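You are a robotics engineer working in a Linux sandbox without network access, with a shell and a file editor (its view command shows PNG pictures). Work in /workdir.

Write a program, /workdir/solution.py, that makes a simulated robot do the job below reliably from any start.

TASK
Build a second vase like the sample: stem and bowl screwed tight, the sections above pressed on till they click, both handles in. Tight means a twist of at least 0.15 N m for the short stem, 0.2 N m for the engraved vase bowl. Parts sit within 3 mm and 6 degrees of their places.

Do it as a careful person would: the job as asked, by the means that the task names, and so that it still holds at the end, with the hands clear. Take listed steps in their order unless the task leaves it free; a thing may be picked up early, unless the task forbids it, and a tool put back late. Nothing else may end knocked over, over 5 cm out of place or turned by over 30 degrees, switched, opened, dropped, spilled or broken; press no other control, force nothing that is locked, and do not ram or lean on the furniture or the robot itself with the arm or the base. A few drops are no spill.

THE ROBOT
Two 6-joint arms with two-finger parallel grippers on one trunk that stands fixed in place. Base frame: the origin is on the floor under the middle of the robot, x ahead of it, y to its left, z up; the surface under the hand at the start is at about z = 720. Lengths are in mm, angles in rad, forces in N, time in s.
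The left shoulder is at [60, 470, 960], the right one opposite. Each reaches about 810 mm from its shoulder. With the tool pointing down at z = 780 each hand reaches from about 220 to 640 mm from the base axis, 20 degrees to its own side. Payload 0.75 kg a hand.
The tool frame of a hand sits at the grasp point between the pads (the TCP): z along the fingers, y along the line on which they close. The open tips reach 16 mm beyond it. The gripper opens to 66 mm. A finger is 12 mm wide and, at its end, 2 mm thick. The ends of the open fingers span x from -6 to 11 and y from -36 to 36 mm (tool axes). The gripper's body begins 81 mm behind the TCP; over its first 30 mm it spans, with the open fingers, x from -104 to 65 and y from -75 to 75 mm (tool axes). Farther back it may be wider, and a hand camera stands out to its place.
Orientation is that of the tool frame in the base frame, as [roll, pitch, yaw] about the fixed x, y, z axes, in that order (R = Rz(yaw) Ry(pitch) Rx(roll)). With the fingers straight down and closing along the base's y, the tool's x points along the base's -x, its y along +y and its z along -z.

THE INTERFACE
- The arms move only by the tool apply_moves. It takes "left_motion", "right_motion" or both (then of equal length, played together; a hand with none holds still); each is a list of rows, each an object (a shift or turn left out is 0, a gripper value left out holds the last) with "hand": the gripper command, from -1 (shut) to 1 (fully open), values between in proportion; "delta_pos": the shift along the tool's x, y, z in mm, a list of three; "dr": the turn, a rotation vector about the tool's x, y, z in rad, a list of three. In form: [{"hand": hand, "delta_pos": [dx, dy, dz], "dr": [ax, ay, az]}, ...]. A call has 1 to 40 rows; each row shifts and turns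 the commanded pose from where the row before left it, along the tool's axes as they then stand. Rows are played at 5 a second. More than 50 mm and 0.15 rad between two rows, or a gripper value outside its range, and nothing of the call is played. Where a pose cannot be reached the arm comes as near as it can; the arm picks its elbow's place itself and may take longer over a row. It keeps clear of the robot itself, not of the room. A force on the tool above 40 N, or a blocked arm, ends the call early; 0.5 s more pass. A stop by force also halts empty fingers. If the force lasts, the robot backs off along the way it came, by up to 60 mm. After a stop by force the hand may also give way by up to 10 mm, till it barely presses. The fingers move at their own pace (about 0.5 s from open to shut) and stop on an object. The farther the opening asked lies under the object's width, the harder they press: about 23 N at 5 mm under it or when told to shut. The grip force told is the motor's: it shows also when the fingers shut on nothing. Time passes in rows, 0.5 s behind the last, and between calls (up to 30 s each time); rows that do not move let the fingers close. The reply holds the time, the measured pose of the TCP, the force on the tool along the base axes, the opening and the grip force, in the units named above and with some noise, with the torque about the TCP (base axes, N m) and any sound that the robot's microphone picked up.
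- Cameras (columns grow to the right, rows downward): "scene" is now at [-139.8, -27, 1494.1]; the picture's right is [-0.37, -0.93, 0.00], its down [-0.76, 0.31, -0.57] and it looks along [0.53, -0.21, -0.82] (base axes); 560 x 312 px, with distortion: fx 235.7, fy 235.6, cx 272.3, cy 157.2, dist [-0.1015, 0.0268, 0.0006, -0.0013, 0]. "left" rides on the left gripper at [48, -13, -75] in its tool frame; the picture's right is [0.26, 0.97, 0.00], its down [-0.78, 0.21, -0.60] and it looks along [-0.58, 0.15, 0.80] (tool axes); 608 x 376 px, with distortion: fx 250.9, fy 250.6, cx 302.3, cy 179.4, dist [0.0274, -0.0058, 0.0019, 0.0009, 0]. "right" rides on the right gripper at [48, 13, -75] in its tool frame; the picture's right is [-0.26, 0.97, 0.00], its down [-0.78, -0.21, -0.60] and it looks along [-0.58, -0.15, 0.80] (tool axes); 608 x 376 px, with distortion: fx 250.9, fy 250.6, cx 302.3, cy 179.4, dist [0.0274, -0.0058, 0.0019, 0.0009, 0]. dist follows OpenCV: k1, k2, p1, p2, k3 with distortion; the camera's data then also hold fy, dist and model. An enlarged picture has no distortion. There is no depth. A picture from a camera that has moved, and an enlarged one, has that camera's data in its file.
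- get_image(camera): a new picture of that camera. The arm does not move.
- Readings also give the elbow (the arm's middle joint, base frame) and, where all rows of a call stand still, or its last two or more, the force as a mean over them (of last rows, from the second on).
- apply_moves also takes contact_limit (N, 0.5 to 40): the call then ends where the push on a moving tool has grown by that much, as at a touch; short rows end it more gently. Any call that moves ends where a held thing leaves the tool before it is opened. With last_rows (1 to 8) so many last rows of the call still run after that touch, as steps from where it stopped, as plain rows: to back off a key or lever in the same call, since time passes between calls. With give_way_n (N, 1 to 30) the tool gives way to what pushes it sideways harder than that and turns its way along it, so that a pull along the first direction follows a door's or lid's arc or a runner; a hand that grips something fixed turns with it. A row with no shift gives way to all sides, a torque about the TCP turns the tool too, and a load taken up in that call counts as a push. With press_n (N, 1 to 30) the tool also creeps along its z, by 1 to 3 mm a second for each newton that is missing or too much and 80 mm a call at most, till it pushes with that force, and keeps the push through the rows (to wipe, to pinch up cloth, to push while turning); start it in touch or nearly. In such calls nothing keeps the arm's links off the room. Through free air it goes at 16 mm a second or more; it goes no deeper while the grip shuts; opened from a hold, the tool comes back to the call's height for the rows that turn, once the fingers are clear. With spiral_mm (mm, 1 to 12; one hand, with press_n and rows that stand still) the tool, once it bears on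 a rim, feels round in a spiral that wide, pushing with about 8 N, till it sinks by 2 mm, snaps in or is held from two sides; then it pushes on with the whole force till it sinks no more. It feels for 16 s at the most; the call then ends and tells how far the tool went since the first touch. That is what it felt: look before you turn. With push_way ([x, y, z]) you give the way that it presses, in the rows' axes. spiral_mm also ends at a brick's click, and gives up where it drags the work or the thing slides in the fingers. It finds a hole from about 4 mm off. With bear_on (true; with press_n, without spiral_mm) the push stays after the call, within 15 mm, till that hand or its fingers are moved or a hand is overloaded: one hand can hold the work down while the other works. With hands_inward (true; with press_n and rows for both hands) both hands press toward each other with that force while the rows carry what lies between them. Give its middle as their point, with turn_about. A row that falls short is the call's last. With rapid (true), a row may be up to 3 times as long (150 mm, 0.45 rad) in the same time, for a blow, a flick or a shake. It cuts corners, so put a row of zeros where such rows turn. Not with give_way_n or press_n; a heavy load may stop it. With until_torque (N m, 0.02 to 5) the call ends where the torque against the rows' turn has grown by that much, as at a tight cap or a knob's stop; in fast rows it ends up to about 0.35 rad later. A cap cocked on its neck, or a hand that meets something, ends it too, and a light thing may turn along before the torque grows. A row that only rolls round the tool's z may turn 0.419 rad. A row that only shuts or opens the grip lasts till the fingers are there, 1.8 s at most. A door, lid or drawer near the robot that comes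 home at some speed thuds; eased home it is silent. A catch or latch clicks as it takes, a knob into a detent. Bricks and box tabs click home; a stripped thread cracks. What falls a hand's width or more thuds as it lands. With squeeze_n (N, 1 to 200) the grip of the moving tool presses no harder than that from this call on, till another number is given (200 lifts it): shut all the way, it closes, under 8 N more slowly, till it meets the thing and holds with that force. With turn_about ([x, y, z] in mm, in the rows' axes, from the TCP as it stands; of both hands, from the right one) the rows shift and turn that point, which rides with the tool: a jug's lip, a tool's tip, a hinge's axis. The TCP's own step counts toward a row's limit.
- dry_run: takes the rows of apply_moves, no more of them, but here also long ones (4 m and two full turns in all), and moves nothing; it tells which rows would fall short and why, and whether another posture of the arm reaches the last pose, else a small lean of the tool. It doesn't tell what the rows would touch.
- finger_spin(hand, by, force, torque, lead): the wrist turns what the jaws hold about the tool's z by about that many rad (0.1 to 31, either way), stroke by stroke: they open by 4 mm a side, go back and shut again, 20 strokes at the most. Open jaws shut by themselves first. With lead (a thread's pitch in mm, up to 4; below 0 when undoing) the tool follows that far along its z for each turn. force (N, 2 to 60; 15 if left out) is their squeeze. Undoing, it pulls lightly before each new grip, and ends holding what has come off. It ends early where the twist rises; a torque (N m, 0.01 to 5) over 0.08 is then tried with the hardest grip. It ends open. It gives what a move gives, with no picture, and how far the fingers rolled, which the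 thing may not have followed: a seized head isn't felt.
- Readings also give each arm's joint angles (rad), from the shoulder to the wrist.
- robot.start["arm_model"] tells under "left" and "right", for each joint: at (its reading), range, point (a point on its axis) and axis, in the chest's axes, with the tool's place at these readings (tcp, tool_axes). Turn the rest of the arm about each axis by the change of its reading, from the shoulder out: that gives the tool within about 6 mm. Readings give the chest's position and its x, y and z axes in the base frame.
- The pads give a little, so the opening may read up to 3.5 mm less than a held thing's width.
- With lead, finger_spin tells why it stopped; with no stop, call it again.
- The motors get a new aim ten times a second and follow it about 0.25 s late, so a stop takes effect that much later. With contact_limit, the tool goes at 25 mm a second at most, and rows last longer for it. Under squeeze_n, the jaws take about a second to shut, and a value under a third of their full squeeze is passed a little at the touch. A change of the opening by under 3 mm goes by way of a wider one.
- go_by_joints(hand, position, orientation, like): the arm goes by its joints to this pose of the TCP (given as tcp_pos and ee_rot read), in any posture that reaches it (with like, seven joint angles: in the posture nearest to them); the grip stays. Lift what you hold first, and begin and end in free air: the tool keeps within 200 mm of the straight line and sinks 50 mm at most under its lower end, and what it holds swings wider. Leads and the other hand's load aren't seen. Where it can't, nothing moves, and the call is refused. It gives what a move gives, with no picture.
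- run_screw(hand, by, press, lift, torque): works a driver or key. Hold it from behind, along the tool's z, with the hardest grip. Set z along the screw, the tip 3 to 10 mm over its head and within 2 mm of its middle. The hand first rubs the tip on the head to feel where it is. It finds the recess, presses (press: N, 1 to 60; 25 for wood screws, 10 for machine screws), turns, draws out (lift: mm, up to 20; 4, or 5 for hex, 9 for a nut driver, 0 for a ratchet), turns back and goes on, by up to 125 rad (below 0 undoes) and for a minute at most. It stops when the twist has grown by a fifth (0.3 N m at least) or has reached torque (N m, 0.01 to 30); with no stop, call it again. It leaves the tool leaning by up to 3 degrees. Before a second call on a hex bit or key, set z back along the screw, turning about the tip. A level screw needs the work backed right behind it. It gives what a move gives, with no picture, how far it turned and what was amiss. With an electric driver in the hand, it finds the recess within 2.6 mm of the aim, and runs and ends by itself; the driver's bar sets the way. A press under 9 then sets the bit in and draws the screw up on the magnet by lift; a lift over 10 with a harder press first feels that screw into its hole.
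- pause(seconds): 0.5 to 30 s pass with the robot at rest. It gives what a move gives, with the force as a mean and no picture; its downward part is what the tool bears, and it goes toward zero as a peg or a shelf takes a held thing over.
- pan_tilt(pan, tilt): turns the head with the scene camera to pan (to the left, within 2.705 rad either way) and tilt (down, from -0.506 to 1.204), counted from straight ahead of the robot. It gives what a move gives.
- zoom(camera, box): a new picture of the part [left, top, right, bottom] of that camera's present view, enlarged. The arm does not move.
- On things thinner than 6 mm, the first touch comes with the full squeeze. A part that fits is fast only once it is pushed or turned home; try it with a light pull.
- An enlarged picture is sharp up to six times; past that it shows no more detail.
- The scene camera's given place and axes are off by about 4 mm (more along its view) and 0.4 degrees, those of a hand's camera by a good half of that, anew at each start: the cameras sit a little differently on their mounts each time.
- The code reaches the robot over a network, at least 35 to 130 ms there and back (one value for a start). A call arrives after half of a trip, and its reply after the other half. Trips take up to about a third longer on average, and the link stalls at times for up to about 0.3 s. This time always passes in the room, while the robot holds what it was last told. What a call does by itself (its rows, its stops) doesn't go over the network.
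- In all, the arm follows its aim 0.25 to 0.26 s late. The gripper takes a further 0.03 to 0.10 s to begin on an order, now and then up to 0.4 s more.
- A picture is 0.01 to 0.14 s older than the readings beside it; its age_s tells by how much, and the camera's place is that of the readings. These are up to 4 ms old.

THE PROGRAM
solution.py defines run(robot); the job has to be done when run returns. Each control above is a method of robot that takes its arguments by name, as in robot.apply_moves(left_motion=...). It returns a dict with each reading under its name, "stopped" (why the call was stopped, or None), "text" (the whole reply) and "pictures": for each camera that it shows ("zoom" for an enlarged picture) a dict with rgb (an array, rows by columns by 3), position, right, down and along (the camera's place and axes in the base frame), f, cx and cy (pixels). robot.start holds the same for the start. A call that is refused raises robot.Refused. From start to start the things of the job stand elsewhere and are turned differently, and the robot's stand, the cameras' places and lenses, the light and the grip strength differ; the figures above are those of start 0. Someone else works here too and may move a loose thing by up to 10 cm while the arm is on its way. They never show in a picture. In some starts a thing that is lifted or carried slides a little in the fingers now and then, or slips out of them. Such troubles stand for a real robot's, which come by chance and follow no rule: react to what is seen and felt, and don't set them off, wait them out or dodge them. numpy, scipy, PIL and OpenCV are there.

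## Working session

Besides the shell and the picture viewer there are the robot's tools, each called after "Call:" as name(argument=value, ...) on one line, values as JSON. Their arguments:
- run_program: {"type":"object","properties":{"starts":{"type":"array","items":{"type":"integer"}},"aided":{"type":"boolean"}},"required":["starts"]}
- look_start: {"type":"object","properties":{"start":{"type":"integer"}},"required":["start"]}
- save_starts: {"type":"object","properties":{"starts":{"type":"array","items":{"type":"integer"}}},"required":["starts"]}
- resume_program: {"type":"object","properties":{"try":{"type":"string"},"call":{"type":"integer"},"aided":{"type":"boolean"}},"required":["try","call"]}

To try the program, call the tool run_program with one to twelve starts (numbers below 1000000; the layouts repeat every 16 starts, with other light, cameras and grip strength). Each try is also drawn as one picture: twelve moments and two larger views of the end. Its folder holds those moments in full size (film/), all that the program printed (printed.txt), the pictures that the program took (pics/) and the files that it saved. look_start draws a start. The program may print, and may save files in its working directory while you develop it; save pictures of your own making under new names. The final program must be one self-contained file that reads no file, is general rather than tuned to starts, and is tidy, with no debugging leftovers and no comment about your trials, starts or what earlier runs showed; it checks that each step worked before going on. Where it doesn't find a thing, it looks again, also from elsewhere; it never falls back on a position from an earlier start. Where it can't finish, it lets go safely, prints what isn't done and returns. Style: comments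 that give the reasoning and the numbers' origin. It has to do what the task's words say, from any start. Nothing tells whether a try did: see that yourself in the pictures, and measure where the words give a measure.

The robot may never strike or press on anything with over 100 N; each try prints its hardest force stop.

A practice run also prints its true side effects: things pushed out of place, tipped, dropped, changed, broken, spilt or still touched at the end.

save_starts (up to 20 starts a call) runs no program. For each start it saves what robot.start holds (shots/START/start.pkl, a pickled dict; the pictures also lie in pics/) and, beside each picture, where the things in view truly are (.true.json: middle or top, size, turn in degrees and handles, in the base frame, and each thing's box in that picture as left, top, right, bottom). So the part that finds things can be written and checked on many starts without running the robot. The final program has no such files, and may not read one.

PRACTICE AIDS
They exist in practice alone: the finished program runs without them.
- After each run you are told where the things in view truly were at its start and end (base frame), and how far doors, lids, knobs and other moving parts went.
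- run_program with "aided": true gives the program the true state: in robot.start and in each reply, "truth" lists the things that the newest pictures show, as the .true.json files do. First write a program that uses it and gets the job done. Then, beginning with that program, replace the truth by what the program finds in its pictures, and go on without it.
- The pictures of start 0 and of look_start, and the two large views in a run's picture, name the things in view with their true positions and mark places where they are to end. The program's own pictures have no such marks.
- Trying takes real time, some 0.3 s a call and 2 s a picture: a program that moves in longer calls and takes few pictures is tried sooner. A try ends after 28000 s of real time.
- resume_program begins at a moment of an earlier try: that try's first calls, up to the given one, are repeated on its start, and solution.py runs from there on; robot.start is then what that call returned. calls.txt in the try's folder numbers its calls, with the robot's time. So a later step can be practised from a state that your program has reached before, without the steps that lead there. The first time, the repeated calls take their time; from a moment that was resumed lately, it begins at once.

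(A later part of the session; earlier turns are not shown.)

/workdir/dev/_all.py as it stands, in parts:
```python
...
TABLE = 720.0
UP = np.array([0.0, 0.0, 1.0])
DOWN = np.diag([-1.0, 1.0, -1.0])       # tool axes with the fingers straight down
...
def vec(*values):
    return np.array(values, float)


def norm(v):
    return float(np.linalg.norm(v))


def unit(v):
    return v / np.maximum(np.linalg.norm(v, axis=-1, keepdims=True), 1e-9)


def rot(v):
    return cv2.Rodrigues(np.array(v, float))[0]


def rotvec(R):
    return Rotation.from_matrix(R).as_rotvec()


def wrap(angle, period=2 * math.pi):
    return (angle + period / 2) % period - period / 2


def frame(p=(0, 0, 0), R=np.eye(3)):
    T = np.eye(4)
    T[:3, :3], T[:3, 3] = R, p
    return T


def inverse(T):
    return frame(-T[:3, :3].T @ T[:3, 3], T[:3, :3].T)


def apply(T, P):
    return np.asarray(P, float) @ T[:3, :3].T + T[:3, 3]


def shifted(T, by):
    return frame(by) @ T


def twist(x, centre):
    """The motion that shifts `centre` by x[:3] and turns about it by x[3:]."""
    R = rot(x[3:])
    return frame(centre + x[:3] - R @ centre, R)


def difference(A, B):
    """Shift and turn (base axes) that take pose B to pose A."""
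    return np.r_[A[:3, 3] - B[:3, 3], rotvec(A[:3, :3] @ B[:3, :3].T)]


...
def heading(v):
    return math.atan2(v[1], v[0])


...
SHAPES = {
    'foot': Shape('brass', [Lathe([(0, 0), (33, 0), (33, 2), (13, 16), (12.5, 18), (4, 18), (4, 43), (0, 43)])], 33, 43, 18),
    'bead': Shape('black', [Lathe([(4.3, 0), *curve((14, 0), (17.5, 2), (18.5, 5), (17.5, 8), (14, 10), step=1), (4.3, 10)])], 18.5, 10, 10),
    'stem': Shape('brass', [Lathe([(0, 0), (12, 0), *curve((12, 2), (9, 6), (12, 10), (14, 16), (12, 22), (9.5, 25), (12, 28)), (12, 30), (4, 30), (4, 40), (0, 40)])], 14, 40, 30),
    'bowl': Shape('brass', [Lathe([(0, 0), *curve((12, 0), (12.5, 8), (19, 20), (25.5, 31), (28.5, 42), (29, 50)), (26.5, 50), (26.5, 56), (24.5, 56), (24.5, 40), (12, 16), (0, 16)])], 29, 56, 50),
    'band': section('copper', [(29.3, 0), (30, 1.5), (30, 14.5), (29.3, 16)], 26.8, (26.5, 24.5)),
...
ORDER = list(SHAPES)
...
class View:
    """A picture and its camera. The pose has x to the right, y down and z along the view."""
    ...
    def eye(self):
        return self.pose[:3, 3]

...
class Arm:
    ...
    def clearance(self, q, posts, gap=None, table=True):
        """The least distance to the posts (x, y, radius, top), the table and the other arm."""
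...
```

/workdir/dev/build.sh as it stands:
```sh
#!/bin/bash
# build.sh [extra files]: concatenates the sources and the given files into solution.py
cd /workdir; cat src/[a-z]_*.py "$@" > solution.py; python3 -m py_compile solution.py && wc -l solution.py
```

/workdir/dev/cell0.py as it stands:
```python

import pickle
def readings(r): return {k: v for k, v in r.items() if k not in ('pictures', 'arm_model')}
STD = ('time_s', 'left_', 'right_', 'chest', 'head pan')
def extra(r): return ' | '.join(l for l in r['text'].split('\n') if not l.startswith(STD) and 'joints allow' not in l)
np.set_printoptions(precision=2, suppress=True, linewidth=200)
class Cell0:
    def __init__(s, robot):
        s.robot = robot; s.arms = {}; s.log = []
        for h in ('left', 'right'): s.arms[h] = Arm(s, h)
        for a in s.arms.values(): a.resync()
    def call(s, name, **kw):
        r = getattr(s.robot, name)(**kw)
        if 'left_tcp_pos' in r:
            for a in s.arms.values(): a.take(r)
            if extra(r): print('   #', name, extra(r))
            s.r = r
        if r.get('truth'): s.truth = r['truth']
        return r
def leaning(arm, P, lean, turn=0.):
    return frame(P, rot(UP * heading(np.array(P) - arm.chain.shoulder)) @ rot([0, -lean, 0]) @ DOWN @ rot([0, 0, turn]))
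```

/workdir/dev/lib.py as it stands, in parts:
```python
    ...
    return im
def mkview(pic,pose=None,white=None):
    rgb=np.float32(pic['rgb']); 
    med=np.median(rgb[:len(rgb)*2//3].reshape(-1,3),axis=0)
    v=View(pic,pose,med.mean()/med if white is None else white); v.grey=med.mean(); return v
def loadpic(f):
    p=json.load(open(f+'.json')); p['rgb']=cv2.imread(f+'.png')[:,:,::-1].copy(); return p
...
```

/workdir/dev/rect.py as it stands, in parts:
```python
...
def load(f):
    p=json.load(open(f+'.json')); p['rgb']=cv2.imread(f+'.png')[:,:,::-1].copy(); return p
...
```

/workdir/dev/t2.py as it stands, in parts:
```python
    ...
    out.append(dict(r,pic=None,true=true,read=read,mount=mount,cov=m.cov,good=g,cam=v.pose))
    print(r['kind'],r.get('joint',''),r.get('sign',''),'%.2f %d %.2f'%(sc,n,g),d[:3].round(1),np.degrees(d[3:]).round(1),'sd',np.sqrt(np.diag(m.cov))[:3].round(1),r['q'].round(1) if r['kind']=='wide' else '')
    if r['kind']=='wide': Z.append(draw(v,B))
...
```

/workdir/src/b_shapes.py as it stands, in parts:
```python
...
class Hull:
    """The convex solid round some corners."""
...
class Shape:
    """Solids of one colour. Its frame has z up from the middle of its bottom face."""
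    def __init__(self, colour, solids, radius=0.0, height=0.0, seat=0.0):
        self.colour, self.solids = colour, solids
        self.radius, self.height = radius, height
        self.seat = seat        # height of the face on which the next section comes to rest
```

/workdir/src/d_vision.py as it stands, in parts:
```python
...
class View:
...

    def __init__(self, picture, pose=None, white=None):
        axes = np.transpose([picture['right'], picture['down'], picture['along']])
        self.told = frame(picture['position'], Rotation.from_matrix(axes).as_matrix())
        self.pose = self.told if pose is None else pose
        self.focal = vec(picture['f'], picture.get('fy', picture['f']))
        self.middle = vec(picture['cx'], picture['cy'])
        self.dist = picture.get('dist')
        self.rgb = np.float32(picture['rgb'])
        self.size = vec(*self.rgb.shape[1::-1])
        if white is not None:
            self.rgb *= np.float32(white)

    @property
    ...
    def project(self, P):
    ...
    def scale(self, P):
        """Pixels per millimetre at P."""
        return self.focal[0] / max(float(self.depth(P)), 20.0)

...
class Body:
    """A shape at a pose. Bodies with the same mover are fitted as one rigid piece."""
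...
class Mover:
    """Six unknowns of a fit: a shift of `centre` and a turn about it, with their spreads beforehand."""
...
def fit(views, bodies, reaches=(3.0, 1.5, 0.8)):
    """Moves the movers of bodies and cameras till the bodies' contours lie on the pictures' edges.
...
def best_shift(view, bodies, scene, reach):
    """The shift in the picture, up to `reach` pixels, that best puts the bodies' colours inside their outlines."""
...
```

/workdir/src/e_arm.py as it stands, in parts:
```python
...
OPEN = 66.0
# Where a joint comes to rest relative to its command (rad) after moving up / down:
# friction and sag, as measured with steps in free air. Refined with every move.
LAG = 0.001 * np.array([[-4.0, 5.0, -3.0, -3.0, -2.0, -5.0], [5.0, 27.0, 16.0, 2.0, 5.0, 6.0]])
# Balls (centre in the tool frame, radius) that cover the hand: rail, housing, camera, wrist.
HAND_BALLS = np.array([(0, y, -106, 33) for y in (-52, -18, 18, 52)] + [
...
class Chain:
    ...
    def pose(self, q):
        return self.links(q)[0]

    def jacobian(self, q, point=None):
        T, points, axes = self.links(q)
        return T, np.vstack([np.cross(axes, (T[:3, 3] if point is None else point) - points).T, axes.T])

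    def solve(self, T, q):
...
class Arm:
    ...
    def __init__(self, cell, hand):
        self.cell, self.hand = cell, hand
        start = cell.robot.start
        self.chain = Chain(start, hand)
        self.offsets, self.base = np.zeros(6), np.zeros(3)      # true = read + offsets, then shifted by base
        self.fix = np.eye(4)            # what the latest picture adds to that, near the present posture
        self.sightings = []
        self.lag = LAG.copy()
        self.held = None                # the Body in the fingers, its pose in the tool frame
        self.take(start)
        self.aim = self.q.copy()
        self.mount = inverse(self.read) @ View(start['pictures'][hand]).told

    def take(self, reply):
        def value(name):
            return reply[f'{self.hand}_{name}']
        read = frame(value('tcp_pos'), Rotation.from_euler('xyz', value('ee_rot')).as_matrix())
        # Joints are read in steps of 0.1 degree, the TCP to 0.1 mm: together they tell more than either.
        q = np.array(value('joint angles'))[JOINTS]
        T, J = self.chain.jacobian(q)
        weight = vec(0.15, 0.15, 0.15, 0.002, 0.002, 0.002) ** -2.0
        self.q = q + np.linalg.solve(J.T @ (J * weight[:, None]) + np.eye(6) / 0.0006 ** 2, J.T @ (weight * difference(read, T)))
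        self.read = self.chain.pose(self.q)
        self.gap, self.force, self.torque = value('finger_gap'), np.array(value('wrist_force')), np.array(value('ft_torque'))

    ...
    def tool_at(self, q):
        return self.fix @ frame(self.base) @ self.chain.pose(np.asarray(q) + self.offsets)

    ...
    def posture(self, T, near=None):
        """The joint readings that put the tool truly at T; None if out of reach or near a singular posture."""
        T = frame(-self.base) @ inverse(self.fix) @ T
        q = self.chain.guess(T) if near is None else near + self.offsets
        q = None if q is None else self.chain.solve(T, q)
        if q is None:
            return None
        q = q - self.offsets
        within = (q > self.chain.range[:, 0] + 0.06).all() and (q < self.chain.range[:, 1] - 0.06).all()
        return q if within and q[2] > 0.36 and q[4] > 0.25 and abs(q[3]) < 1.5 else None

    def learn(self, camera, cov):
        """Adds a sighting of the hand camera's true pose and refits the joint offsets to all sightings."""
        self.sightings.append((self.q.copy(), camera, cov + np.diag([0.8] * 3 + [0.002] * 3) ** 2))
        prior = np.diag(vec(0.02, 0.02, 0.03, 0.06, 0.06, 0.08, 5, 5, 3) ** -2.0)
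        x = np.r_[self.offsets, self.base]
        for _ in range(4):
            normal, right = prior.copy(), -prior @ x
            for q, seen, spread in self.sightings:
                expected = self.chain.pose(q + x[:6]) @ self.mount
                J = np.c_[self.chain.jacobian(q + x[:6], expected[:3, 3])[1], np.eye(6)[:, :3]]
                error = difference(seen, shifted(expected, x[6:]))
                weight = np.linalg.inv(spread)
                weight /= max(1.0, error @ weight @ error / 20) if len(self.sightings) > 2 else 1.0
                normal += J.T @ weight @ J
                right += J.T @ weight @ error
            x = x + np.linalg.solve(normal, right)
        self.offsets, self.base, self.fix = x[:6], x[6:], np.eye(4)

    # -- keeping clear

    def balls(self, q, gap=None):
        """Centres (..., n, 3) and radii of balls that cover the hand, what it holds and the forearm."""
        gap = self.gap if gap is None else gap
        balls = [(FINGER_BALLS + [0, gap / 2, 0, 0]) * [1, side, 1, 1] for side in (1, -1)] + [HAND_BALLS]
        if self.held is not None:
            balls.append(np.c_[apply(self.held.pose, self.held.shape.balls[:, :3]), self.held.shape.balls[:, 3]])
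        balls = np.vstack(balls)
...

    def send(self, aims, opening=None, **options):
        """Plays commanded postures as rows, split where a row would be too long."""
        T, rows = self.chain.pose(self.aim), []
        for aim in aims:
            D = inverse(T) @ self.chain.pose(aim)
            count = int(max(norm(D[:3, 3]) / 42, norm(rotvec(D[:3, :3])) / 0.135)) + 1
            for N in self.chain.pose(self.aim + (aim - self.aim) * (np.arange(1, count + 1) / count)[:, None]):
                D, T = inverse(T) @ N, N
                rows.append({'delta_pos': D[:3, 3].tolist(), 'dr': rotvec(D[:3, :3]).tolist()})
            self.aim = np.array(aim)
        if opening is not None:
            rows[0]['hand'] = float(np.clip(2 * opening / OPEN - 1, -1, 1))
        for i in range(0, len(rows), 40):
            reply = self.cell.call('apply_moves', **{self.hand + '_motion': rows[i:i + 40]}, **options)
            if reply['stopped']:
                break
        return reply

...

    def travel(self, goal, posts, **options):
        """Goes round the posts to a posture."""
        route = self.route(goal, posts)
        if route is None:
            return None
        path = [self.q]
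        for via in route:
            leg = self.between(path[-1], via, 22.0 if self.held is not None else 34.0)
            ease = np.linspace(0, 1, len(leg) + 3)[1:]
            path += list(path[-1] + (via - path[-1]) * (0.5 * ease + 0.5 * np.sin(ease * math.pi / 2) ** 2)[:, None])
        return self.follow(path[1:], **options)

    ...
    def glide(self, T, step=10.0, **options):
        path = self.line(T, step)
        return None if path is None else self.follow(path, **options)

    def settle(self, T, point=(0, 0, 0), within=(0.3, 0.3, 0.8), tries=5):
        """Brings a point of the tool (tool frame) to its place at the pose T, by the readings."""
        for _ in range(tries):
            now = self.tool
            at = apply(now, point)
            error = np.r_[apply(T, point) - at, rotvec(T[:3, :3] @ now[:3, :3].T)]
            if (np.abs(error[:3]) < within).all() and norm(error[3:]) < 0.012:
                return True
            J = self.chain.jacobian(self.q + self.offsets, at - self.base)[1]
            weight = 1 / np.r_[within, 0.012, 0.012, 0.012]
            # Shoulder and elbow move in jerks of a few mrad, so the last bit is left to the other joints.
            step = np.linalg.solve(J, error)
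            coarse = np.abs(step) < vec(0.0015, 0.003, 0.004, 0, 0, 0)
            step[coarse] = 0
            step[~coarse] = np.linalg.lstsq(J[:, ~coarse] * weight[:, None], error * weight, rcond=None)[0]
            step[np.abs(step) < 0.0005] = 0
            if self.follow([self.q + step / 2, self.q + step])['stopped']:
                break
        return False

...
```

```bash
cd /workdir; python3 - <<'E'
s=open('src/e_arm.py').read()
a=s.index("# Where a joint comes to rest"); b=s.index("# Balls (centre")
s=s[:a]+'''# A joint comes to rest at its command + SAG - PLAY after rising and at + SAG + PLAY after
# falling (rad; friction and gravity, measured with steps in free air). Every move refines both.
SAG = 0.001 * vec(0, 18, 9, -0.5, 0.5, 0)
PLAY = 0.001 * vec(5.5, 12.5, 7.5, 2.5, 2.5, 5.5)
SCATTER = 0.001 * vec(1.3, 1.5, 2.2, 2.5, 3.5, 3.0)     # of that rest, from move to move
'''+s[b:]
a=s.index("        self.offsets, self.base = np.zeros(6)"); b=s.index("    def take(self")
s=s[:a]+'''        self.offsets, self.base = np.zeros(6), np.zeros(3)      # true = read + offsets, then shifted by base
        self.sightings = []
        self.friction = np.c_[SAG, PLAY]
        self.doubt = np.array([np.diag([sag, 0.2 * play]) ** 2 for sag, play in zip(0.001 + 0.25 * np.abs(SAG), PLAY)])
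        self.held = None                # the Body in the fingers, its pose in the tool frame
        self.take(start)
        self.aim, self.command = self.q.copy(), self.chain.pose(self.q)
        self.mount = self.told_mount = inverse(self.command) @ View(start['pictures'][hand]).told

'''+s[b:]
s=s.replace("        self.read = self.chain.pose(self.q)\n","")
s=s.replace("return self.fix @ frame(self.base) @","return frame(self.base) @").replace("T = frame(-self.base) @ inverse(self.fix) @ T","T = frame(-self.base) @ T")
a=s.index("    def learn(self"); b=s.index("    # -- keeping clear")
s=s[:a]+'''    def learn(self, camera, cov):
        """Adds a sighting of the hand camera's true pose; refits joint offsets, base and mount to all sightings."""
        self.sightings.append((self.q.copy(), camera, cov + np.diag([0.7] * 3 + [0.002] * 3) ** 2))
        prior = np.diag(vec(0.02, 0.02, 0.03, 0.06, 0.06, 0.08, 6, 6, 3, 2, 2, 2.5, 0.004, 0.004, 0.004) ** -2.0)
        x = np.r_[self.offsets, self.base, difference(self.mount, self.told_mount)]
        for _ in range(4):
            normal, right = prior.copy(), -prior @ x
            for q, seen, spread in self.sightings:
                tool = self.chain.pose(q + x[:6])
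                expected = tool @ twist(x[9:], self.told_mount[:3, 3]) @ self.told_mount
                J = np.c_[self.chain.jacobian(q + x[:6], expected[:3, 3])[1], np.eye(6)[:, :3], np.kron(np.eye(2), tool[:3, :3])]
                error = difference(seen, shifted(expected, x[6:9]))
                weight = np.linalg.inv(spread)
                weight /= max(1.0, error @ weight @ error / 20) if len(self.sightings) > 2 else 1.0
                normal += J.T @ weight @ J
                right += J.T @ weight @ error
            x = x + np.linalg.solve(normal, right)
        self.offsets, self.base = x[:6], x[6:9]
        self.mount = twist(x[9:], self.told_mount[:3, 3]) @ self.told_mount

'''+s[b:]
a=s.index("    def send(self"); b=s.index("    def travel(self")
s=s[:a]+'''    def play(self, poses, opening=None, **options):
        """Plays commanded poses as rows. The robot rounds rows to 0.1 mm and 0.01 degree, so they are rounded here."""
        rows = []
        for T in poses:
            D = inverse(self.command) @ T
            shift, turn = D[:3, 3].round(1), np.radians(np.degrees(rotvec(D[:3, :3])).round(2))
            self.command = self.command @ frame(shift, rot(turn))
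            rows.append({'delta_pos': shift.tolist(), 'dr': turn.tolist()})
        aim = self.chain.solve(self.command, self.aim)
        self.aim = self.aim if aim is None else aim
        if opening is not None:
            rows[0]['hand'] = float(np.clip(2 * opening / OPEN - 1, -1, 1))
        for i in range(0, len(rows), 40):
            reply = self.cell.call('apply_moves', **{self.hand + '_motion': rows[i:i + 40]}, **options)
            if reply['stopped']:
                break
        return reply

    def shift(self, by, step=2.0, rest=0, **options):
        """Shifts the command without turning it: such rows scatter by 0.3 mm, rows that turn by 1 mm."""
        count = int(norm(by) / step) + 1
        return self.play([shifted(self.command, np.array(by) * min(k / count, 1)) for k in range(1, count + rest + 1)], **options)

    def send(self, aims, **options):
        """Plays commanded postures, split where a row would be too long."""
        poses = [self.command]
        for aim in aims:
            D = inverse(poses[-1]) @ self.chain.pose(aim)
            count = int(max(norm(D[:3, 3]) / 42, norm(rotvec(D[:3, :3])) / 0.135)) + 1
            poses += list(self.chain.pose(self.aim + (aim - self.aim) * (np.arange(1, count + 1) / count)[:, None]))
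            self.aim = np.array(aim)
        return self.play(poses[1:], **options)

    def follow(self, path, **options):
        """Takes the joints along a path of readings; each command leads its joint by the friction."""
        path = np.vstack([self.q, path])
        sag, play = self.friction.T
        slack, aims, run = np.clip(self.q - self.aim, sag - play, sag + play), [], np.zeros(6)
        for before, q in zip(path, path[1:]):
            way = np.sign(q - before) * (np.abs(q - before) > 1e-4)
            run = np.where(way * run < 0, 0, run) + way * np.abs(q - before)
            wanted = np.where(way != 0, sag - way * play, slack)
            if np.abs(wanted - slack).max() > 0.008:    # take up the play first, so that all joints start together
                aims.append(before - wanted)
            slack = wanted
            aims.append(q - slack)
        reply = self.send(aims + aims[-1:], **options)
        if not reply['stopped']:
            self.note_friction(run, norm((path[-1] - path[0])[1:3]))
        return reply

    def note_friction(self, run, distance):
        """A Kalman step for sag and play of each joint that has just run one way."""
        self.doubt[:, 0, 0] += (0.6 * SAG * distance) ** 2 + 0.0004 ** 2
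        for joint in np.flatnonzero(np.abs(run) > 0.005):
            row, doubt = vec(1, -np.sign(run[joint])), self.doubt[joint]
            gain = doubt @ row / (row @ doubt @ row + SCATTER[joint] ** 2)
            surprise = self.q[joint] - self.aim[joint] - row @ self.friction[joint]
            self.friction[joint] += gain * np.clip(surprise, -0.012, 0.012)
            self.doubt[joint] -= np.outer(gain, row @ doubt)

    def resync(self):
        """Sets the command anew where the arm stands, after a call that moved it by itself."""
        T = self.chain.pose(self.q - self.friction[:, 0])
        position, angles = T[:3, 3].round(1), Rotation.from_matrix(T[:3, :3]).as_euler('xyz').round(3)
        self.cell.call('go_by_joints', hand=self.hand, position=position.tolist(), orientation=angles.tolist(),
                       like=np.insert(self.q, 2, 0).tolist())
        self.command = frame(position, Rotation.from_euler('xyz', angles).as_matrix())
        self.aim = self.chain.solve(self.command, self.q)

'''+s[b:]
a=s.index("    def settle(self")
s=s[:a]+'''    def settle(self, T, point=(0, 0, 0), within=0.4):
        """Brings a point of the tool (tool frame) to its place at the pose T, ready to go on straight down.

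        The joints come in from the side on which they will go on, so that no play is left to take up.
        """
        q = self.posture(T, self.q)
        if q is None:
            return False
        J = self.chain.jacobian(q + self.offsets)[1]
        way = np.sign(np.linalg.solve(J, vec(0, 0, -1, 0, 0, 0))[:3]) * [0, 1, 1] + [1, 0, 0]
        lead = way * vec(0.005, 0.007, 0.014)
        lead = np.r_[lead, np.linalg.solve(J[3:, 3:], -J[3:, :3] @ lead)]
        for _ in range(4):
            self.follow([q - 1.7 * lead, q - lead])
            for share in (0.55, 0.8, 0.9, 0.9):
                self.shift(share * (apply(T, point) - apply(self.tool, point)), 4.0)
                error = apply(T, point) - apply(self.tool, point)
                if norm(error[:2]) < within and abs(error[2]) < 1.0:
                    return True
        return norm(error[:2]) < 2 * within

    def grip(self, opening, **options):
        return self.play([self.command] * 4, opening, **options)
'''
open('src/e_arm.py','w').write(s)
E
cat > dev/x1.py <<'E'

def run(robot):
    c = Cell0(robot); a = c.arms['left']; b = c.arms['right']
    posts = [(455, -315, 60, 1010)]
    b.travel(b.posture(leaning(b, [280, -500, 1080], 0.1)), posts)
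    rng = np.random.default_rng(0)
    n = [0]; call = c.call
    def counted(name, **kw): n[0] += 1; return call(name, **kw)
    c.call = counted
    for P, lean in (([400, 250, 850], 0.0), ([330, 0, 1000], 0.4), ([340, 10, 810], 0.0)):
        T = leaning(a, P, lean)
        a.travel(a.posture(T), posts); print('travel', difference(T, a.tool)[:3])
        for k in range(5):
            T = shifted(leaning(a, P, lean), rng.normal(0, 3, 3)); n[0] = 0
            ok = a.settle(T); out = [ok, n[0], difference(T, a.tool)[:3].round(1)]
            for k in range(3):
                T = shifted(T, [0, 0, -2.5]); a.shift([0, 0, -2.5]); out.append(difference(T, a.tool)[:3].round(1))
            print(' settle', *out, np.degrees(difference(T, a.tool)[3:]).round(1))
        for k in range(2):
            T = shifted(T, [0, 0, 30]); a.glide(T, 6); print(' up', difference(T, a.tool)[:3], np.degrees(difference(T, a.tool)[3:]))
            T = shifted(T, [0, 0, -30]); a.glide(T, 6); print(' down', difference(T, a.tool)[:3], np.degrees(difference(T, a.tool)[3:]))
        print((a.friction.T * 1000).round())
E
dev/build.sh dev/cell0.py dev/x1.py
```

```text
868 solution.py
```

Call:
run_program(starts=[6], aided=true)

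```text
start 6: the program ran to its end; ended at 195 s after 175 calls; force stops 0; side effects: none; picture: runs/012_start6/film.png
truly, at the start (base frame, mm): vase foot middle [422.0, -29.0, 741.0], turned -85.0 degrees; black foot bead middle [399.0, -195.0, 725.0], turned -94.0 degrees; scroll handle middle [322.0, -221.0, 773.0], turned -76.0 degrees; scroll handle middle [267.0, -235.0, 773.0], turned -76.0 degrees; short stem middle [283.0, 6.0, 740.0], turned -4.0 degrees; engraved vase bowl middle [420.0, -127.0, 748.0], turned 86.0 degrees; copper band middle [312.0, -127.0, 731.0], turned 6.0 degrees; lugged shoulder middle [381.0, 164.0, 745.0], turned 25.0 degrees; copper collar middle [319.0, -50.0, 730.0], turned 99.0 degrees; black neck middle [389.0, 39.0, 741.0], turned -113.0 degrees; round knop middle [224.0, -67.0, 734.0], turned -141.0 degrees; fluted mouth middle [276.0, 149.0, 743.0], turned 166.0 degrees; sample vase middle [455.0, -315.0, 864.0], turned -90.0 degrees; handle block middle [293.0, -221.0, 732.0], turned 14.0 degrees; sample sign middle [375.0, -335.0, 733.0], turned -90.0 degrees; spanner middle [570.0, 100.0, 725.0], turned -85.0 degrees
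truly, at the end (base frame, mm): vase foot middle [422.0, -29.0, 741.0], turned -85.0 degrees; black foot bead middle [399.0, -195.0, 725.0], turned -94.0 degrees; scroll handle middle [322.0, -221.0, 773.0], turned -76.0 degrees; scroll handle middle [267.0, -235.0, 773.0], turned -76.0 degrees; short stem middle [283.0, 6.0, 740.0], turned -4.0 degrees; engraved vase bowl middle [420.0, -127.0, 748.0], turned 86.0 degrees; copper band middle [312.0, -127.0, 731.0], turned 6.0 degrees; lugged shoulder middle [381.0, 164.0, 745.0], turned 25.0 degrees; copper collar middle [319.0, -50.0, 730.0], turned 99.0 degrees; black neck middle [389.0, 39.0, 741.0], turned -113.0 degrees; round knop middle [224.0, -67.0, 734.0], turned -141.0 degrees; fluted mouth middle [276.0, 149.0, 743.0], turned 166.0 degrees; spanner middle [570.0, 100.0, 725.0], turned -85.0 degrees; handle block middle [293.0, -221.0, 732.0], turned 14.0 degrees; sample vase middle [455.0, -315.0, 864.0], turned -90.0 degrees; sample sign middle [375.0, -335.0, 733.0], turned -90.0 degrees
travel [-0.41  1.25 -1.14]
 settle True 3 [-0.1 -0.1  0.2] [0.2 0.1 0.2] [ 0.1  0.1 -0.5] [0.1 0.4 0.1] [ 0.1  0.1 -0.1]
 settle True 4 [0.  0.3 0.3] [ 0.7 -0.1 -0.4] [ 0.5  0.6 -1. ] [ 0.9  0.3 -0.1] [ 0.  -0.1 -0. ]
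 settle True 4 [ 0.  -0.1  0.2] [ 0.6 -0.3  0.4] [ 0.6 -0.2  1. ] [ 0.9 -0.3  0.2] [-0.2  0.2 -0.1]
 settle True 9 [0.2 0.2 0.5] [-0.   0.4  0.2] [-0.1  0.4  0. ] [0.  0.3 0.1] [ 0.1 -0.  -0.1]
 settle True 3 [ 0. -0.  0.] [ 0.6  0.  -0.3] [ 0.8  0.3 -0.4] [ 0.9  0.3 -0.9] [-0.1  0.2  0.1]
 up [-0.24 -1.06 -1.18] [0.07 0.12 0.25]
 down [ 0.06 -0.22  1.84] [ 0.14 -0.2   0.08]
 up [ 0.36 -0.35 -0.45] [ 0.11 -0.26  0.  ]
 down [-1.57 -0.22 -0.44] [-0.09  0.02 -0.05]
[[ 2. 18.  9. -0. -1. -1.]
 [ 5. 10.  8.  2.  2.  6.]]
travel [ 1.34 -1.86  1.82]
 settle True 4 [ 0.1 -0.   0.1] [ 0.4  0.4 -0.3] [-0.1  1.3  0.3] [0.5 0.6 0.8] [-0.1 -0.1 -0.2]
 settle True 4 [0.3 0.  0.9] [ 0.6 -0.3  0.7] [ 0.6  0.2 -1. ] [ 0.8 -0.3 -0.4] [-0.3 -0.2 -0.2]
 settle False 20 [-0.6  1.6 -0. ] [-1.   2.4 -2.9] [-1.3  3.1 -4.1] [-1.1  3.2 -4. ] [-0.3 -0.2 -0.3]
 settle True 3 [-0.1 -0.2 -0. ] [ 0.1 -0.4  0.1] [ 0.  -0.2 -0.8] [ 0.4 -0.1 -0.9] [-0.1  0.  -0.1]
 settle True 4 [-0.  -0.3  0.6] [ 0.4  0.1 -1.6] [ 0.5 -0.3 -0.7] [ 0.6  0.  -2.3] [-0.3 -0.2 -0.2]
 up [ 0.97 -0.28  3.02] [-0.53 -0.25 -0.08]
 down [-0.1   1.22 -3.28] [ 0.18  0.18 -0.02]
 up [ 0.79  1.   -3.3 ] [0.2  0.04 0.07]
 down [ 0.3   0.02 -0.75] [ 0.25  0.23 -0.03]
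[[-0. 17. 12. -0.  1.  1.]
 [ 5. 11.  8.  2.  2.  6.]]
travel [0.84 1.46 0.18]
 settle True 3 [-0.1 -0.4  0.1] [-0.  -0.4 -2.4] [-0.1 -0.  -3.9] [-0.2  0.2 -3.1] [-0.2 -0.1 -0. ]
 settle True 13 [-0.4 -0.1  0.1] [-0.2 -0.2 -1.9] [-0.4  0.5 -3.4] [-0.4  0.7 -5.4] [-0.4 -0.1 -0.3]
 settle True 15 [-0.   0.   0.4] [ 0.3 -0.  -1.6] [-0.1  0.4 -2.8] [ 0.6  0.8 -2.2] [-0.3 -0.  -0.1]
 settle True 3 [ 0.1 -0.  -0.3] [0.1 0.1 0.2] [ 1.2 -1.4  2.5] [ 1.  -1.3  1.6] [-0.8 -0.5 -0.1]
 settle False 20 [0.6 0.7 0.4] [ 1.   0.  -0.3] [ 0.8  0.4 -2.2] [ 0.8  0.3 -3.7] [-0.1 -0.  -0. ]
 up [ 0.55 -1.3   5.31] [-0.53 -0.53  0.11]
 down [-0.8   0.27 -1.34] [ 0.02 -0.11  0.11]
 up [-0.64 -0.58  1.31] [-0.24 -0.15  0.05]
 down [-0.55  0.41 -1.49] [-0.12  0.12  0.07]
[[ 1. 27.  7.  0.  1. -0.]
 [ 6. 12.  8.  2.  2.  6.]]
```

```bash
cd /workdir; cat runs/004_start0/pics/003_right.json; echo; cat runs/004_start0/pics/004_zoom.json; echo; cat runs/004_start0/pics/005_zoom.json; echo; cat runs/007_start1/pics/011_scene.json; echo; cat runs/007_start1/pics/012_zoom.json; tail -25 runs/008_start8/solution.py
```

```text
{"position": [360.2, -310.6, 1004.1], "right": [0.1562, 0.9654, 0.2089], "down": [-0.0153, -0.2091, 0.9778], "along": [0.9876, -0.1559, -0.0179], "f": 250.9, "cx": 302.3, "cy": 179.4, "fy": 250.6, "dist": [0.0274, -0.0058, 0.0019, 0.0009, 0], "model": "radial", "age_s": 0.037}
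{"position": [360.4, -310.4, 1004.1], "right": [0.155, 0.9658, 0.208], "down": [-0.0167, -0.208, 0.978], "along": [0.9878, -0.1551, -0.016], "f": 860.9, "cx": 220.3, "cy": 351.2, "age_s": 0.044}
{"position": [360.5, -310.7, 1004.3], "right": [0.1547, 0.966, 0.207], "down": [-0.0182, -0.2068, 0.9783], "along": [0.9878, -0.1551, -0.0144], "f": 862.7, "cx": 174.1, "cy": 145.8, "age_s": 0.037}
{"position": [-123.1, 30.7, 1523.9], "right": [0.3441, -0.9389, 0.0], "down": [-0.5316, -0.1948, -0.8243], "along": [0.774, 0.2836, -0.5661], "f": 216.9, "cx": 272.3, "cy": 157.2, "fy": 216.8, "dist": [-0.1015, 0.0268, 0.0006, -0.0013, 0], "model": "radial", "age_s": 0.021}
{"position": [-123.1, 30.7, 1523.9], "right": [0.3441, -0.9389, 0.0], "down": [-0.5316, -0.1948, -0.8243], "along": [0.774, 0.2836, -0.5661], "f": 539.9, "cx": 236.7, "cy": 122.3, "age_s": 0.024}    parts = np.array([c for n, c in T.items() if n not in ('spanner', 'sample sign', 'handle block', 'sample vase', 'scroll handle')])
    mid = parts.mean(0)
    a = arms['left']; k = 0; home = a.aim.copy()
    while k < 26:
        P = vec(mid[0] + rng.uniform(-170, 60), mid[1] + rng.uniform(-90, 200), rng.uniform(850, 1020))
        if norm((P - T['sample vase'])[:2]) < 260: continue
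        pose = a.lean(P, rng.uniform(-0.15, 0.6), rng.uniform(-1.5, 1.5) * (k % 2))
        if k % 3 == 0: pose[:3, :3] = pose[:3, :3] @ rot([rng.uniform(-0.4, 0.4), 0, 0])
        q = a.ik(pose)
        if q is None or q[4] < 0.35 or q[2] < 0.5 or q[2] > 2.6: continue
        cam = apply(pose, [48, -13, -75]); look = pose[:3, :3] @ vec(-0.4, 0.1, 0.91)
        if (unit(parts - cam) @ look > 0.9).sum() < 3: continue
        a.to(q, rest=2); k += 1
        r = robot.get_image(camera='left')
        rec.append(dict(kind='wide', hand='left', pic=r['pictures']['left'], r=readings(a.r), aim=a.aim.copy(), q=a.q.copy()))
        if k in (4, 9):
            base = a.aim.copy()
            for j in range(6):
                for sg in (1, -1):
                    dq = np.zeros(6); dq[j] = sg * 0.04
                    a.to(base + dq); a.to(base, rest=2)
                    r = robot.get_image(camera='left')
                    rec.append(dict(kind='play', hand='left', joint=j, sign=sg, pic=r['pictures']['left'], r=readings(a.r), aim=a.aim.copy(), q=a.q.copy()))
    a.to(home)
    pickle.dump(rec, open('rec.pkl', 'wb'))
```

```bash
cd /workdir; python3 - <<'E'
s=open('src/b_shapes.py').read()
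s=s.replace('''        self.seat = seat        # height of the face on which the next section comes to rest
''','''        self.seat = seat        # height of the face on which the next section comes to rest
        count = int(height / max(radius, 1)) + 1        # balls (centre, radius) that cover it
        self.balls = np.array([(0, 0, height * (k + 0.5) / count, math.hypot(radius, height / count / 2)) for k in range(count)])
''')
open('src/b_shapes.py','w').write(s)
s=open('src/d_vision.py').read()
s=s.replace('''    def __init__(self, picture, pose=None, white=None):''','''    def __init__(self, picture, pose=None, table=(128, 128, 128)):''')
s=s.replace('''        self.rgb = np.float32(picture['rgb'])
        self.size = vec(*self.rgb.shape[1::-1])
        if white is not None:
            self.rgb *= np.float32(white)
''','''        self.grey = float(np.mean(table))       # the grey table, as this camera shows it, sets the white balance
        self.rgb = np.float32(picture['rgb']) * np.float32(self.grey / np.array(table))
        self.size = vec(*self.rgb.shape[1::-1])
''')
open('src/d_vision.py','w').write(s)
s=open('dev/lib.py').read()
a=s.index('def mkview'); b=s.index('def loadpic')
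s=s[:a]+'''def mkview(pic,pose=None,table=None):
    rgb=np.float32(pic['rgb'])
    return View(pic,pose,np.median(rgb[:len(rgb)*2//3].reshape(-1,3),axis=0) if table is None else table)
'''+s[b:]
open('dev/lib.py','w').write(s)
E
cat > dev/cell1.py <<'E'

NAMES={'vase foot':'foot','black foot bead':'bead','short stem':'stem','engraved vase bowl':'bowl','copper band':'band','lugged shoulder':'shoulder','copper collar':'collar','black neck':'neck','round knop':'knop','fluted mouth':'mouth'}
def finger_bodies(arm):
    out = []
    for side in (1, -1):
        g = arm.gap / 2
        h = Hull([(x, side * (g + y), z) for x, y, z in [(-6, 0, 17), (8, 0, 17), (-6, 3, 17), (8, 3, 17), (-22, 0, -65), (22, 0, -65), (-22, 42, -65), (22, 42, -65)]], False)
        out.append(Body(Shape('black', [h]), arm.tool, drawn=False))
    return out
class Cell1(Cell0):
    def __init__(s, robot):
        Cell0.__init__(s, robot)
        s.table = {}; s.rec = []; s.things = {}; s.fixed = []; s.true = {}
        s.lens = {k: View(p) for k, p in robot.start['pictures'].items()}
        s.note(robot.start['truth'])
    def note(s, truth):
        for t in truth or []: s.true[NAMES.get(t['name'], t['name'])] = t
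    def from_truth(s):
        for n in ORDER:
            t = s.true[n]; s.things[n] = Body(SHAPES[n], frame([*t['centre'][:2], TABLE], rot(UP * math.radians(t['yaw']))))
        c = s.true['sample vase']['centre']; b = s.true['handle block']['centre']
        s.fixed = [(c[0], c[1], 60, 950), (c[0], c[1], 32, 1010), (c[0] - 80, c[1] - 20, 42, 750), (b[0], b[1], 56, 816), (c[0] + 259, c[1] + 495, 100, 850)]
    def posts(s, *skip):
        return s.fixed + [(*b.pose[:2, 3], b.shape.radius + 9 * (n == 'shoulder'), b.pose[2, 3] + b.shape.height) for n, b in s.things.items() if n not in skip]
    def view(s, camera, at=None, span=30., tag=None):
        lens = s.lens[camera]
        if camera in s.arms: lens.pose = s.arms[camera].tool @ s.arms[camera].mount
        if at is None:
            r = s.call('get_image', camera=camera); pic = r['pictures'][camera]
        else:
            half = max(span * lens.scale(at), lens.size[1] / 12) * lens.size / lens.size[1]
            half = np.minimum(half, lens.size / 2)
            c = np.clip(lens.project(at), half, lens.size - half)
            r = s.call('zoom', camera=camera, box=[int(round(v)) for v in (*(c - half), *(c + half))]); pic = r['pictures']['zoom']
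        s.note(r.get('truth'))
        if camera not in s.table:
            s.table[camera] = np.median(np.float32(pic['rgb'])[:120].reshape(-1, 3), axis=0)
        v = View(pic, lens.pose if camera in s.arms else None, s.table[camera])
        if camera == 'scene': lens.pose = v.pose
        s.rec.append(dict(tag=tag, camera=camera, pic=pic, pose=v.pose, table=s.table[camera], tools={h: a.tool for h, a in s.arms.items()}, gaps={h: a.gap for h, a in s.arms.items()}, truth=r.get('truth'), mounts={h: a.mount for h, a in s.arms.items()}))
        return v
    def save(s): pickle.dump(s.rec, open('rec.pkl', 'wb'))
    def sight(s, arm):
        v = s.view(arm.hand, tag='sight'); B = list(s.things.values()); scene = B + finger_bodies(arm); told = v.pose; best = None
        for roll in (np.arange(-8, 9, 2) * 0.0175 if not arm.sightings else (-0.03, 0, 0.03)):
            v.pose = told @ frame(R=rot([0, 0, roll]))
            sh, sc = best_shift(v, B, scene, 40 if len(arm.sightings) < 3 else 20)
            if best is None or sc > best[0]: best = (sc, sh, v.pose)
        sc, sh, v.pose = best
        v.pose = v.pose @ frame(R=rot([sh[1] / 280, -sh[0] / 280, 0]))
        m = Mover(v.eye, 10, 0.05)
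        q = fit([(v, m)], scene, (10, 8, 6, 4, 3, 2, 1.5, 1))
        n = sum(a for a, b in q); g = sum(a * b for a, b in q) / max(n, 1)
        d = difference(v.pose, told)
        print('sight', arm.hand, '%.2f %d %.2f' % (sc, n, g), d[:3].round(1), np.degrees(d[3:]).round(1))
        if g > 0.5: arm.learn(v.pose, 2 * m.cov)
    def calibrate(s, arm):
        P = np.array([b.pose[:3, 3] for b in s.things.values()]); rng = np.random.default_rng(1)
        for turn, lean in ((0, 0.1), (1.2, 0.0), (-1.2, 0.3), (0, 0.5), (0.6, -0.1), (-0.6, 0.1)):
            best = None
            for k in range(60):
                T = leaning(arm, vec(*(P.mean(0)[:2] + rng.normal(0, 110, 2)), rng.uniform(850, 940)), lean, turn)
                q = arm.posture(T)
                if q is None or q[2] > 2.4 or arm.clearance(q, s.posts()) < 45: continue
                cam = T @ arm.mount; d = P - cam[:3, 3]
                sc = np.sum((unit(d) @ (T[:3, :3] @ unit(vec(-0.3, 0, 0.95))) > 0.92) / np.linalg.norm(d, axis=1))
                if best is None or sc > best[0]: best = (sc, q)
            if best is not None and arm.travel(best[1], s.posts()): s.sight(arm)
        print('cal', arm.hand, np.degrees(arm.offsets).round(1), arm.base.round(1), difference(arm.mount, arm.told_mount)[:3].round(1))
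    def park(s, arm):
        arm.travel(arm.posture(leaning(arm, [280, 500 * np.sign(arm.chain.shoulder[1]), 1080], 0.1)), s.posts())
    def locate(s, arm, name):
        b = s.things[name]; mid = apply(b.pose, [0, 0, b.shape.height / 2])
        v = s.view(arm.hand, mid, max(b.shape.radius, b.shape.height / 2) + 12, tag='locate ' + name)
        scene = list(s.things.values()) + finger_bodies(arm)
        sh, sc = best_shift(v, [b], scene, 6 * v.scale(mid))
        b.pose = shifted(b.pose, v.pose[:3, :2] @ sh / v.scale(mid))
        m = Mover(mid, (4, 4, 2), (0.004, 0.004, 0.05)); nb = Body(b.shape, b.pose, m)
        q = fit([(v, None)], [nb] + finger_bodies(arm), (3, 2, 1.2, 0.8, 0.5))
        b.pose = frame(apply(m.motion, b.pose[:3, 3]), b.pose[:3, :3])
        print('locate', name, q[0], (b.pose[:3, 3] - [*s.true[name]['centre'][:2], TABLE]).round(1))
    GRIP = dict(foot=42, bead=18.5, stem=24, bowl=52, band=18.5, shoulder=19, collar=18.5, neck=24, knop=19, mouth=50)
    def pick(s, arm, name, lean=0., turn=0.):
        b = s.things[name]
        def grasp(): return leaning(arm, apply(b.pose, [0, 0, s.GRIP[name]]), lean, turn)
        T = grasp() @ frame([0, 0, -45])
        q = arm.posture(T)
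        if q is None or not arm.travel(q, s.posts(), opening=OPEN): print('no way', name); return False
        s.locate(arm, name)
        T = grasp()
        top = b.shape.height - s.GRIP[name] + 16 + 3
        arm.glide(T @ frame([0, 0, -max(top, 8)]), 8)
        arm.shift(np.r_[(T @ frame([0, 0, -max(top, 8)]))[:2, 3] - arm.tool[:2, 3], 0])
        arm.glide(T, 5)
        e = difference(T, arm.tool)[:3]
        arm.grip(0)
        arm.held = Body(b.shape, inverse(arm.tool) @ b.pose); s.was = (arm.tool, b); del s.things[name]
        print('gripped', name, 'gap', arm.gap, 'err', e.round(1), arm.force)
        arm.glide(shifted(arm.tool, [0, 0, 70]), 8)
        return True
    def put_back(s, arm, name):
        T, b = s.was
        arm.travel(arm.posture(shifted(T, [0, 0, 70])), s.posts()); arm.glide(shifted(T, [0, 0, 5]), 8); arm.glide(shifted(T, [0, 0, -1]), 2)
        arm.grip(OPEN); arm.held = None; s.things[name] = b
        arm.glide(shifted(T, [0, 0, 70]), 8)
def facing(P, head, lean, turn=0.):
    return frame(P, rot(UP * head) @ rot([0, -lean, 0]) @ DOWN @ rot([0, 0, turn]))
def watching(arm, P, head, lean, far):
    T = facing([0, 0, 0], head, lean)
    look = arm.mount[:3, 3] + far * unit(vec(-0.42, 0.1 * (1 if arm.hand == 'left' else -1), 0.9))
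    return shifted(T, np.array(P) - apply(T, look))
E
cat > dev/x3.py <<'E'

def run(robot):
    c = Cell1(robot); a = c.arms['left']; b = c.arms['right']
    try:
        c.from_truth(); c.park(b)
        c.calibrate(a); c.park(a); c.calibrate(b); c.park(b)
        P = vec(270, 10, 1130)
        def go(arm, T):
            q = arm.posture(T)
            if q is None or not arm.travel(q, c.posts()): print('cannot', arm.hand, q); return False
            return True
        go(b, watching(b, P, 1.4, 0.85, 205))
        for lean, turn, gap in ((0.1, 0, 66), (0.1, 0.8, 66), (0.1, 1.57, 66), (0.1, 2.4, 30), (0.1, -0.8, 30), (0.1, -1.57, 30), (0.8, 0, 30), (0.8, 1.0, 66)):
            if go(a, facing(P, -1.4, lean, turn)):
                a.grip(gap); c.view('right', apply(a.tool, [0, 0, -25]), 55, tag='finger')
                c.view('left', tag='own')
        for name in ('bead', 'stem', 'bowl', 'band', 'shoulder', 'collar', 'neck', 'knop', 'mouth', 'foot'):
            d = norm(c.things[name].pose[:2, 3] - a.chain.shoulder[:2])
            if d > 640: print('far', name); continue
            turn = 0
            if name == 'shoulder':
                turn = -wrap(math.radians(c.true[name]['yaw']) - heading(c.things[name].pose[:3, 3] - a.chain.shoulder), math.pi)
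            if not c.pick(a, name, 0 if d < 575 else 0.35, turn): continue
            sh = a.held.shape
            for lean, turn in ((0.35, 1.57), (0.35, 0.3), (1.0, 1.57)):
                if go(a, facing(P, -1.4, lean, turn)):
                    mid = apply(a.tool @ a.held.pose, [0, 0, sh.height / 2])
                    c.view('right', mid, max(sh.radius, sh.height / 2) + 12, tag='show ' + name); c.rec[-1]['held'] = a.held.pose
                    if turn < 1: c.view('left', mid, max(sh.radius, sh.height / 2) + 8, tag='held ' + name); c.rec[-1]['held'] = a.held.pose
            c.put_back(a, name)
    finally:
        c.save()
E
dev/build.sh dev/cell0.py dev/cell1.py dev/x3.py; python3 - <<'E'
import json,glob,math
for s in range(16):
    f=sorted(glob.glob(f'/workdir/shots/{s}/pics/*scene.true.json'))[0]
    t=json.load(open(f)); t=t if isinstance(t,list) else t.get('things',t)
    print(s,len(t),[(x['name'].split()[-1][:4],int(math.hypot(x['centre'][0]-60,x['centre'][1]-470))) for x in t if x['name'].split()[-1] in 'foot bead stem bowl band shoulder collar neck knop mouth'])
E
```

```text
990 solution.py
0 15 [('foot', 630), ('bead', 563), ('stem', 705), ('bowl', 842), ('band', 542), ('shou', 633), ('coll', 669), ('neck', 505), ('knop', 711), ('mout', 574)]
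1 16 [('foot', 673), ('bead', 759), ('stem', 582), ('bowl', 838), ('band', 552), ('shou', 407), ('coll', 586), ('neck', 480), ('knop', 852), ('mout', 685)]
2 15 [('foot', 631), ('bead', 786), ('stem', 552), ('bowl', 731), ('band', 476), ('shou', 364), ('coll', 618), ('neck', 518), ('knop', 478), ('mout', 377)]
3 16 [('foot', 567), ('bead', 456), ('stem', 350), ('bowl', 724), ('band', 516), ('shou', 400), ('coll', 482), ('neck', 612), ('knop', 575), ('mout', 314)]
4 15 [('foot', 716), ('bead', 692), ('stem', 616), ('bowl', 784), ('band', 513), ('shou', 647), ('coll', 611), ('neck', 409), ('knop', 691), ('mout', 407)]
5 16 [('foot', 571), ('bead', 659), ('stem', 474), ('bowl', 480), ('band', 359), ('shou', 408), ('coll', 509), ('neck', 361), ('knop', 295), ('mout', 248)]
6 16 [('foot', 616), ('bead', 746), ('stem', 514), ('bowl', 697), ('band', 648), ('shou', 443), ('coll', 580), ('neck', 542), ('knop', 561), ('mout', 386)]
7 16 [('foot', 495), ('bead', 576), ('stem', 470), ('bowl', 628), ('band', 321), ('shou', 322), ('coll', 293), ('neck', 457), ('knop', 428), ('mout', 399)]
8 16 [('foot', 572), ('bead', 616), ('stem', 493), ('bowl', 569), ('band', 383), ('shou', 424), ('coll', 496), ('neck', 522), ('knop', 485), ('mout', 388)]
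9 16 [('foot', 644), ('bead', 521), ('stem', 462), ('bowl', 765), ('band', 625), ('shou', 468), ('coll', 491), ('neck', 459), ('knop', 541), ('mout', 368)]
10 16 [('foot', 535), ('bead', 468), ('stem', 443), ('bowl', 608), ('band', 308), ('shou', 430), ('coll', 424), ('neck', 343), ('knop', 484), ('mout', 307)]
11 16 [('foot', 597), ('bead', 636), ('stem', 521), ('bowl', 611), ('band', 397), ('shou', 330), ('coll', 479), ('neck', 406), ('knop', 679), ('mout', 473)]
12 16 [('foot', 461), ('bead', 392), ('stem', 446), ('bowl', 532), ('band', 308), ('shou', 400), ('coll', 505), ('neck', 265), ('knop', 393), ('mout', 267)]
13 16 [('foot', 602), ('bead', 539), ('stem', 630), ('bowl', 676), ('band', 468), ('shou', 302), ('coll', 592), ('neck', 410), ('knop', 383), ('mout', 545)]
14 16 [('foot', 202), ('bead', 311), ('stem', 504), ('bowl', 581), ('band', 360), ('shou', 516), ('coll', 539), ('neck', 558), ('knop', 746), ('mout', 437)]
15 16 [('foot', 518), ('bead', 601), ('stem', 352), ('bowl', 614), ('band', 424), ('shou', 467), ('coll', 320), ('neck', 504), ('knop', 321), ('mout', 279)]
```

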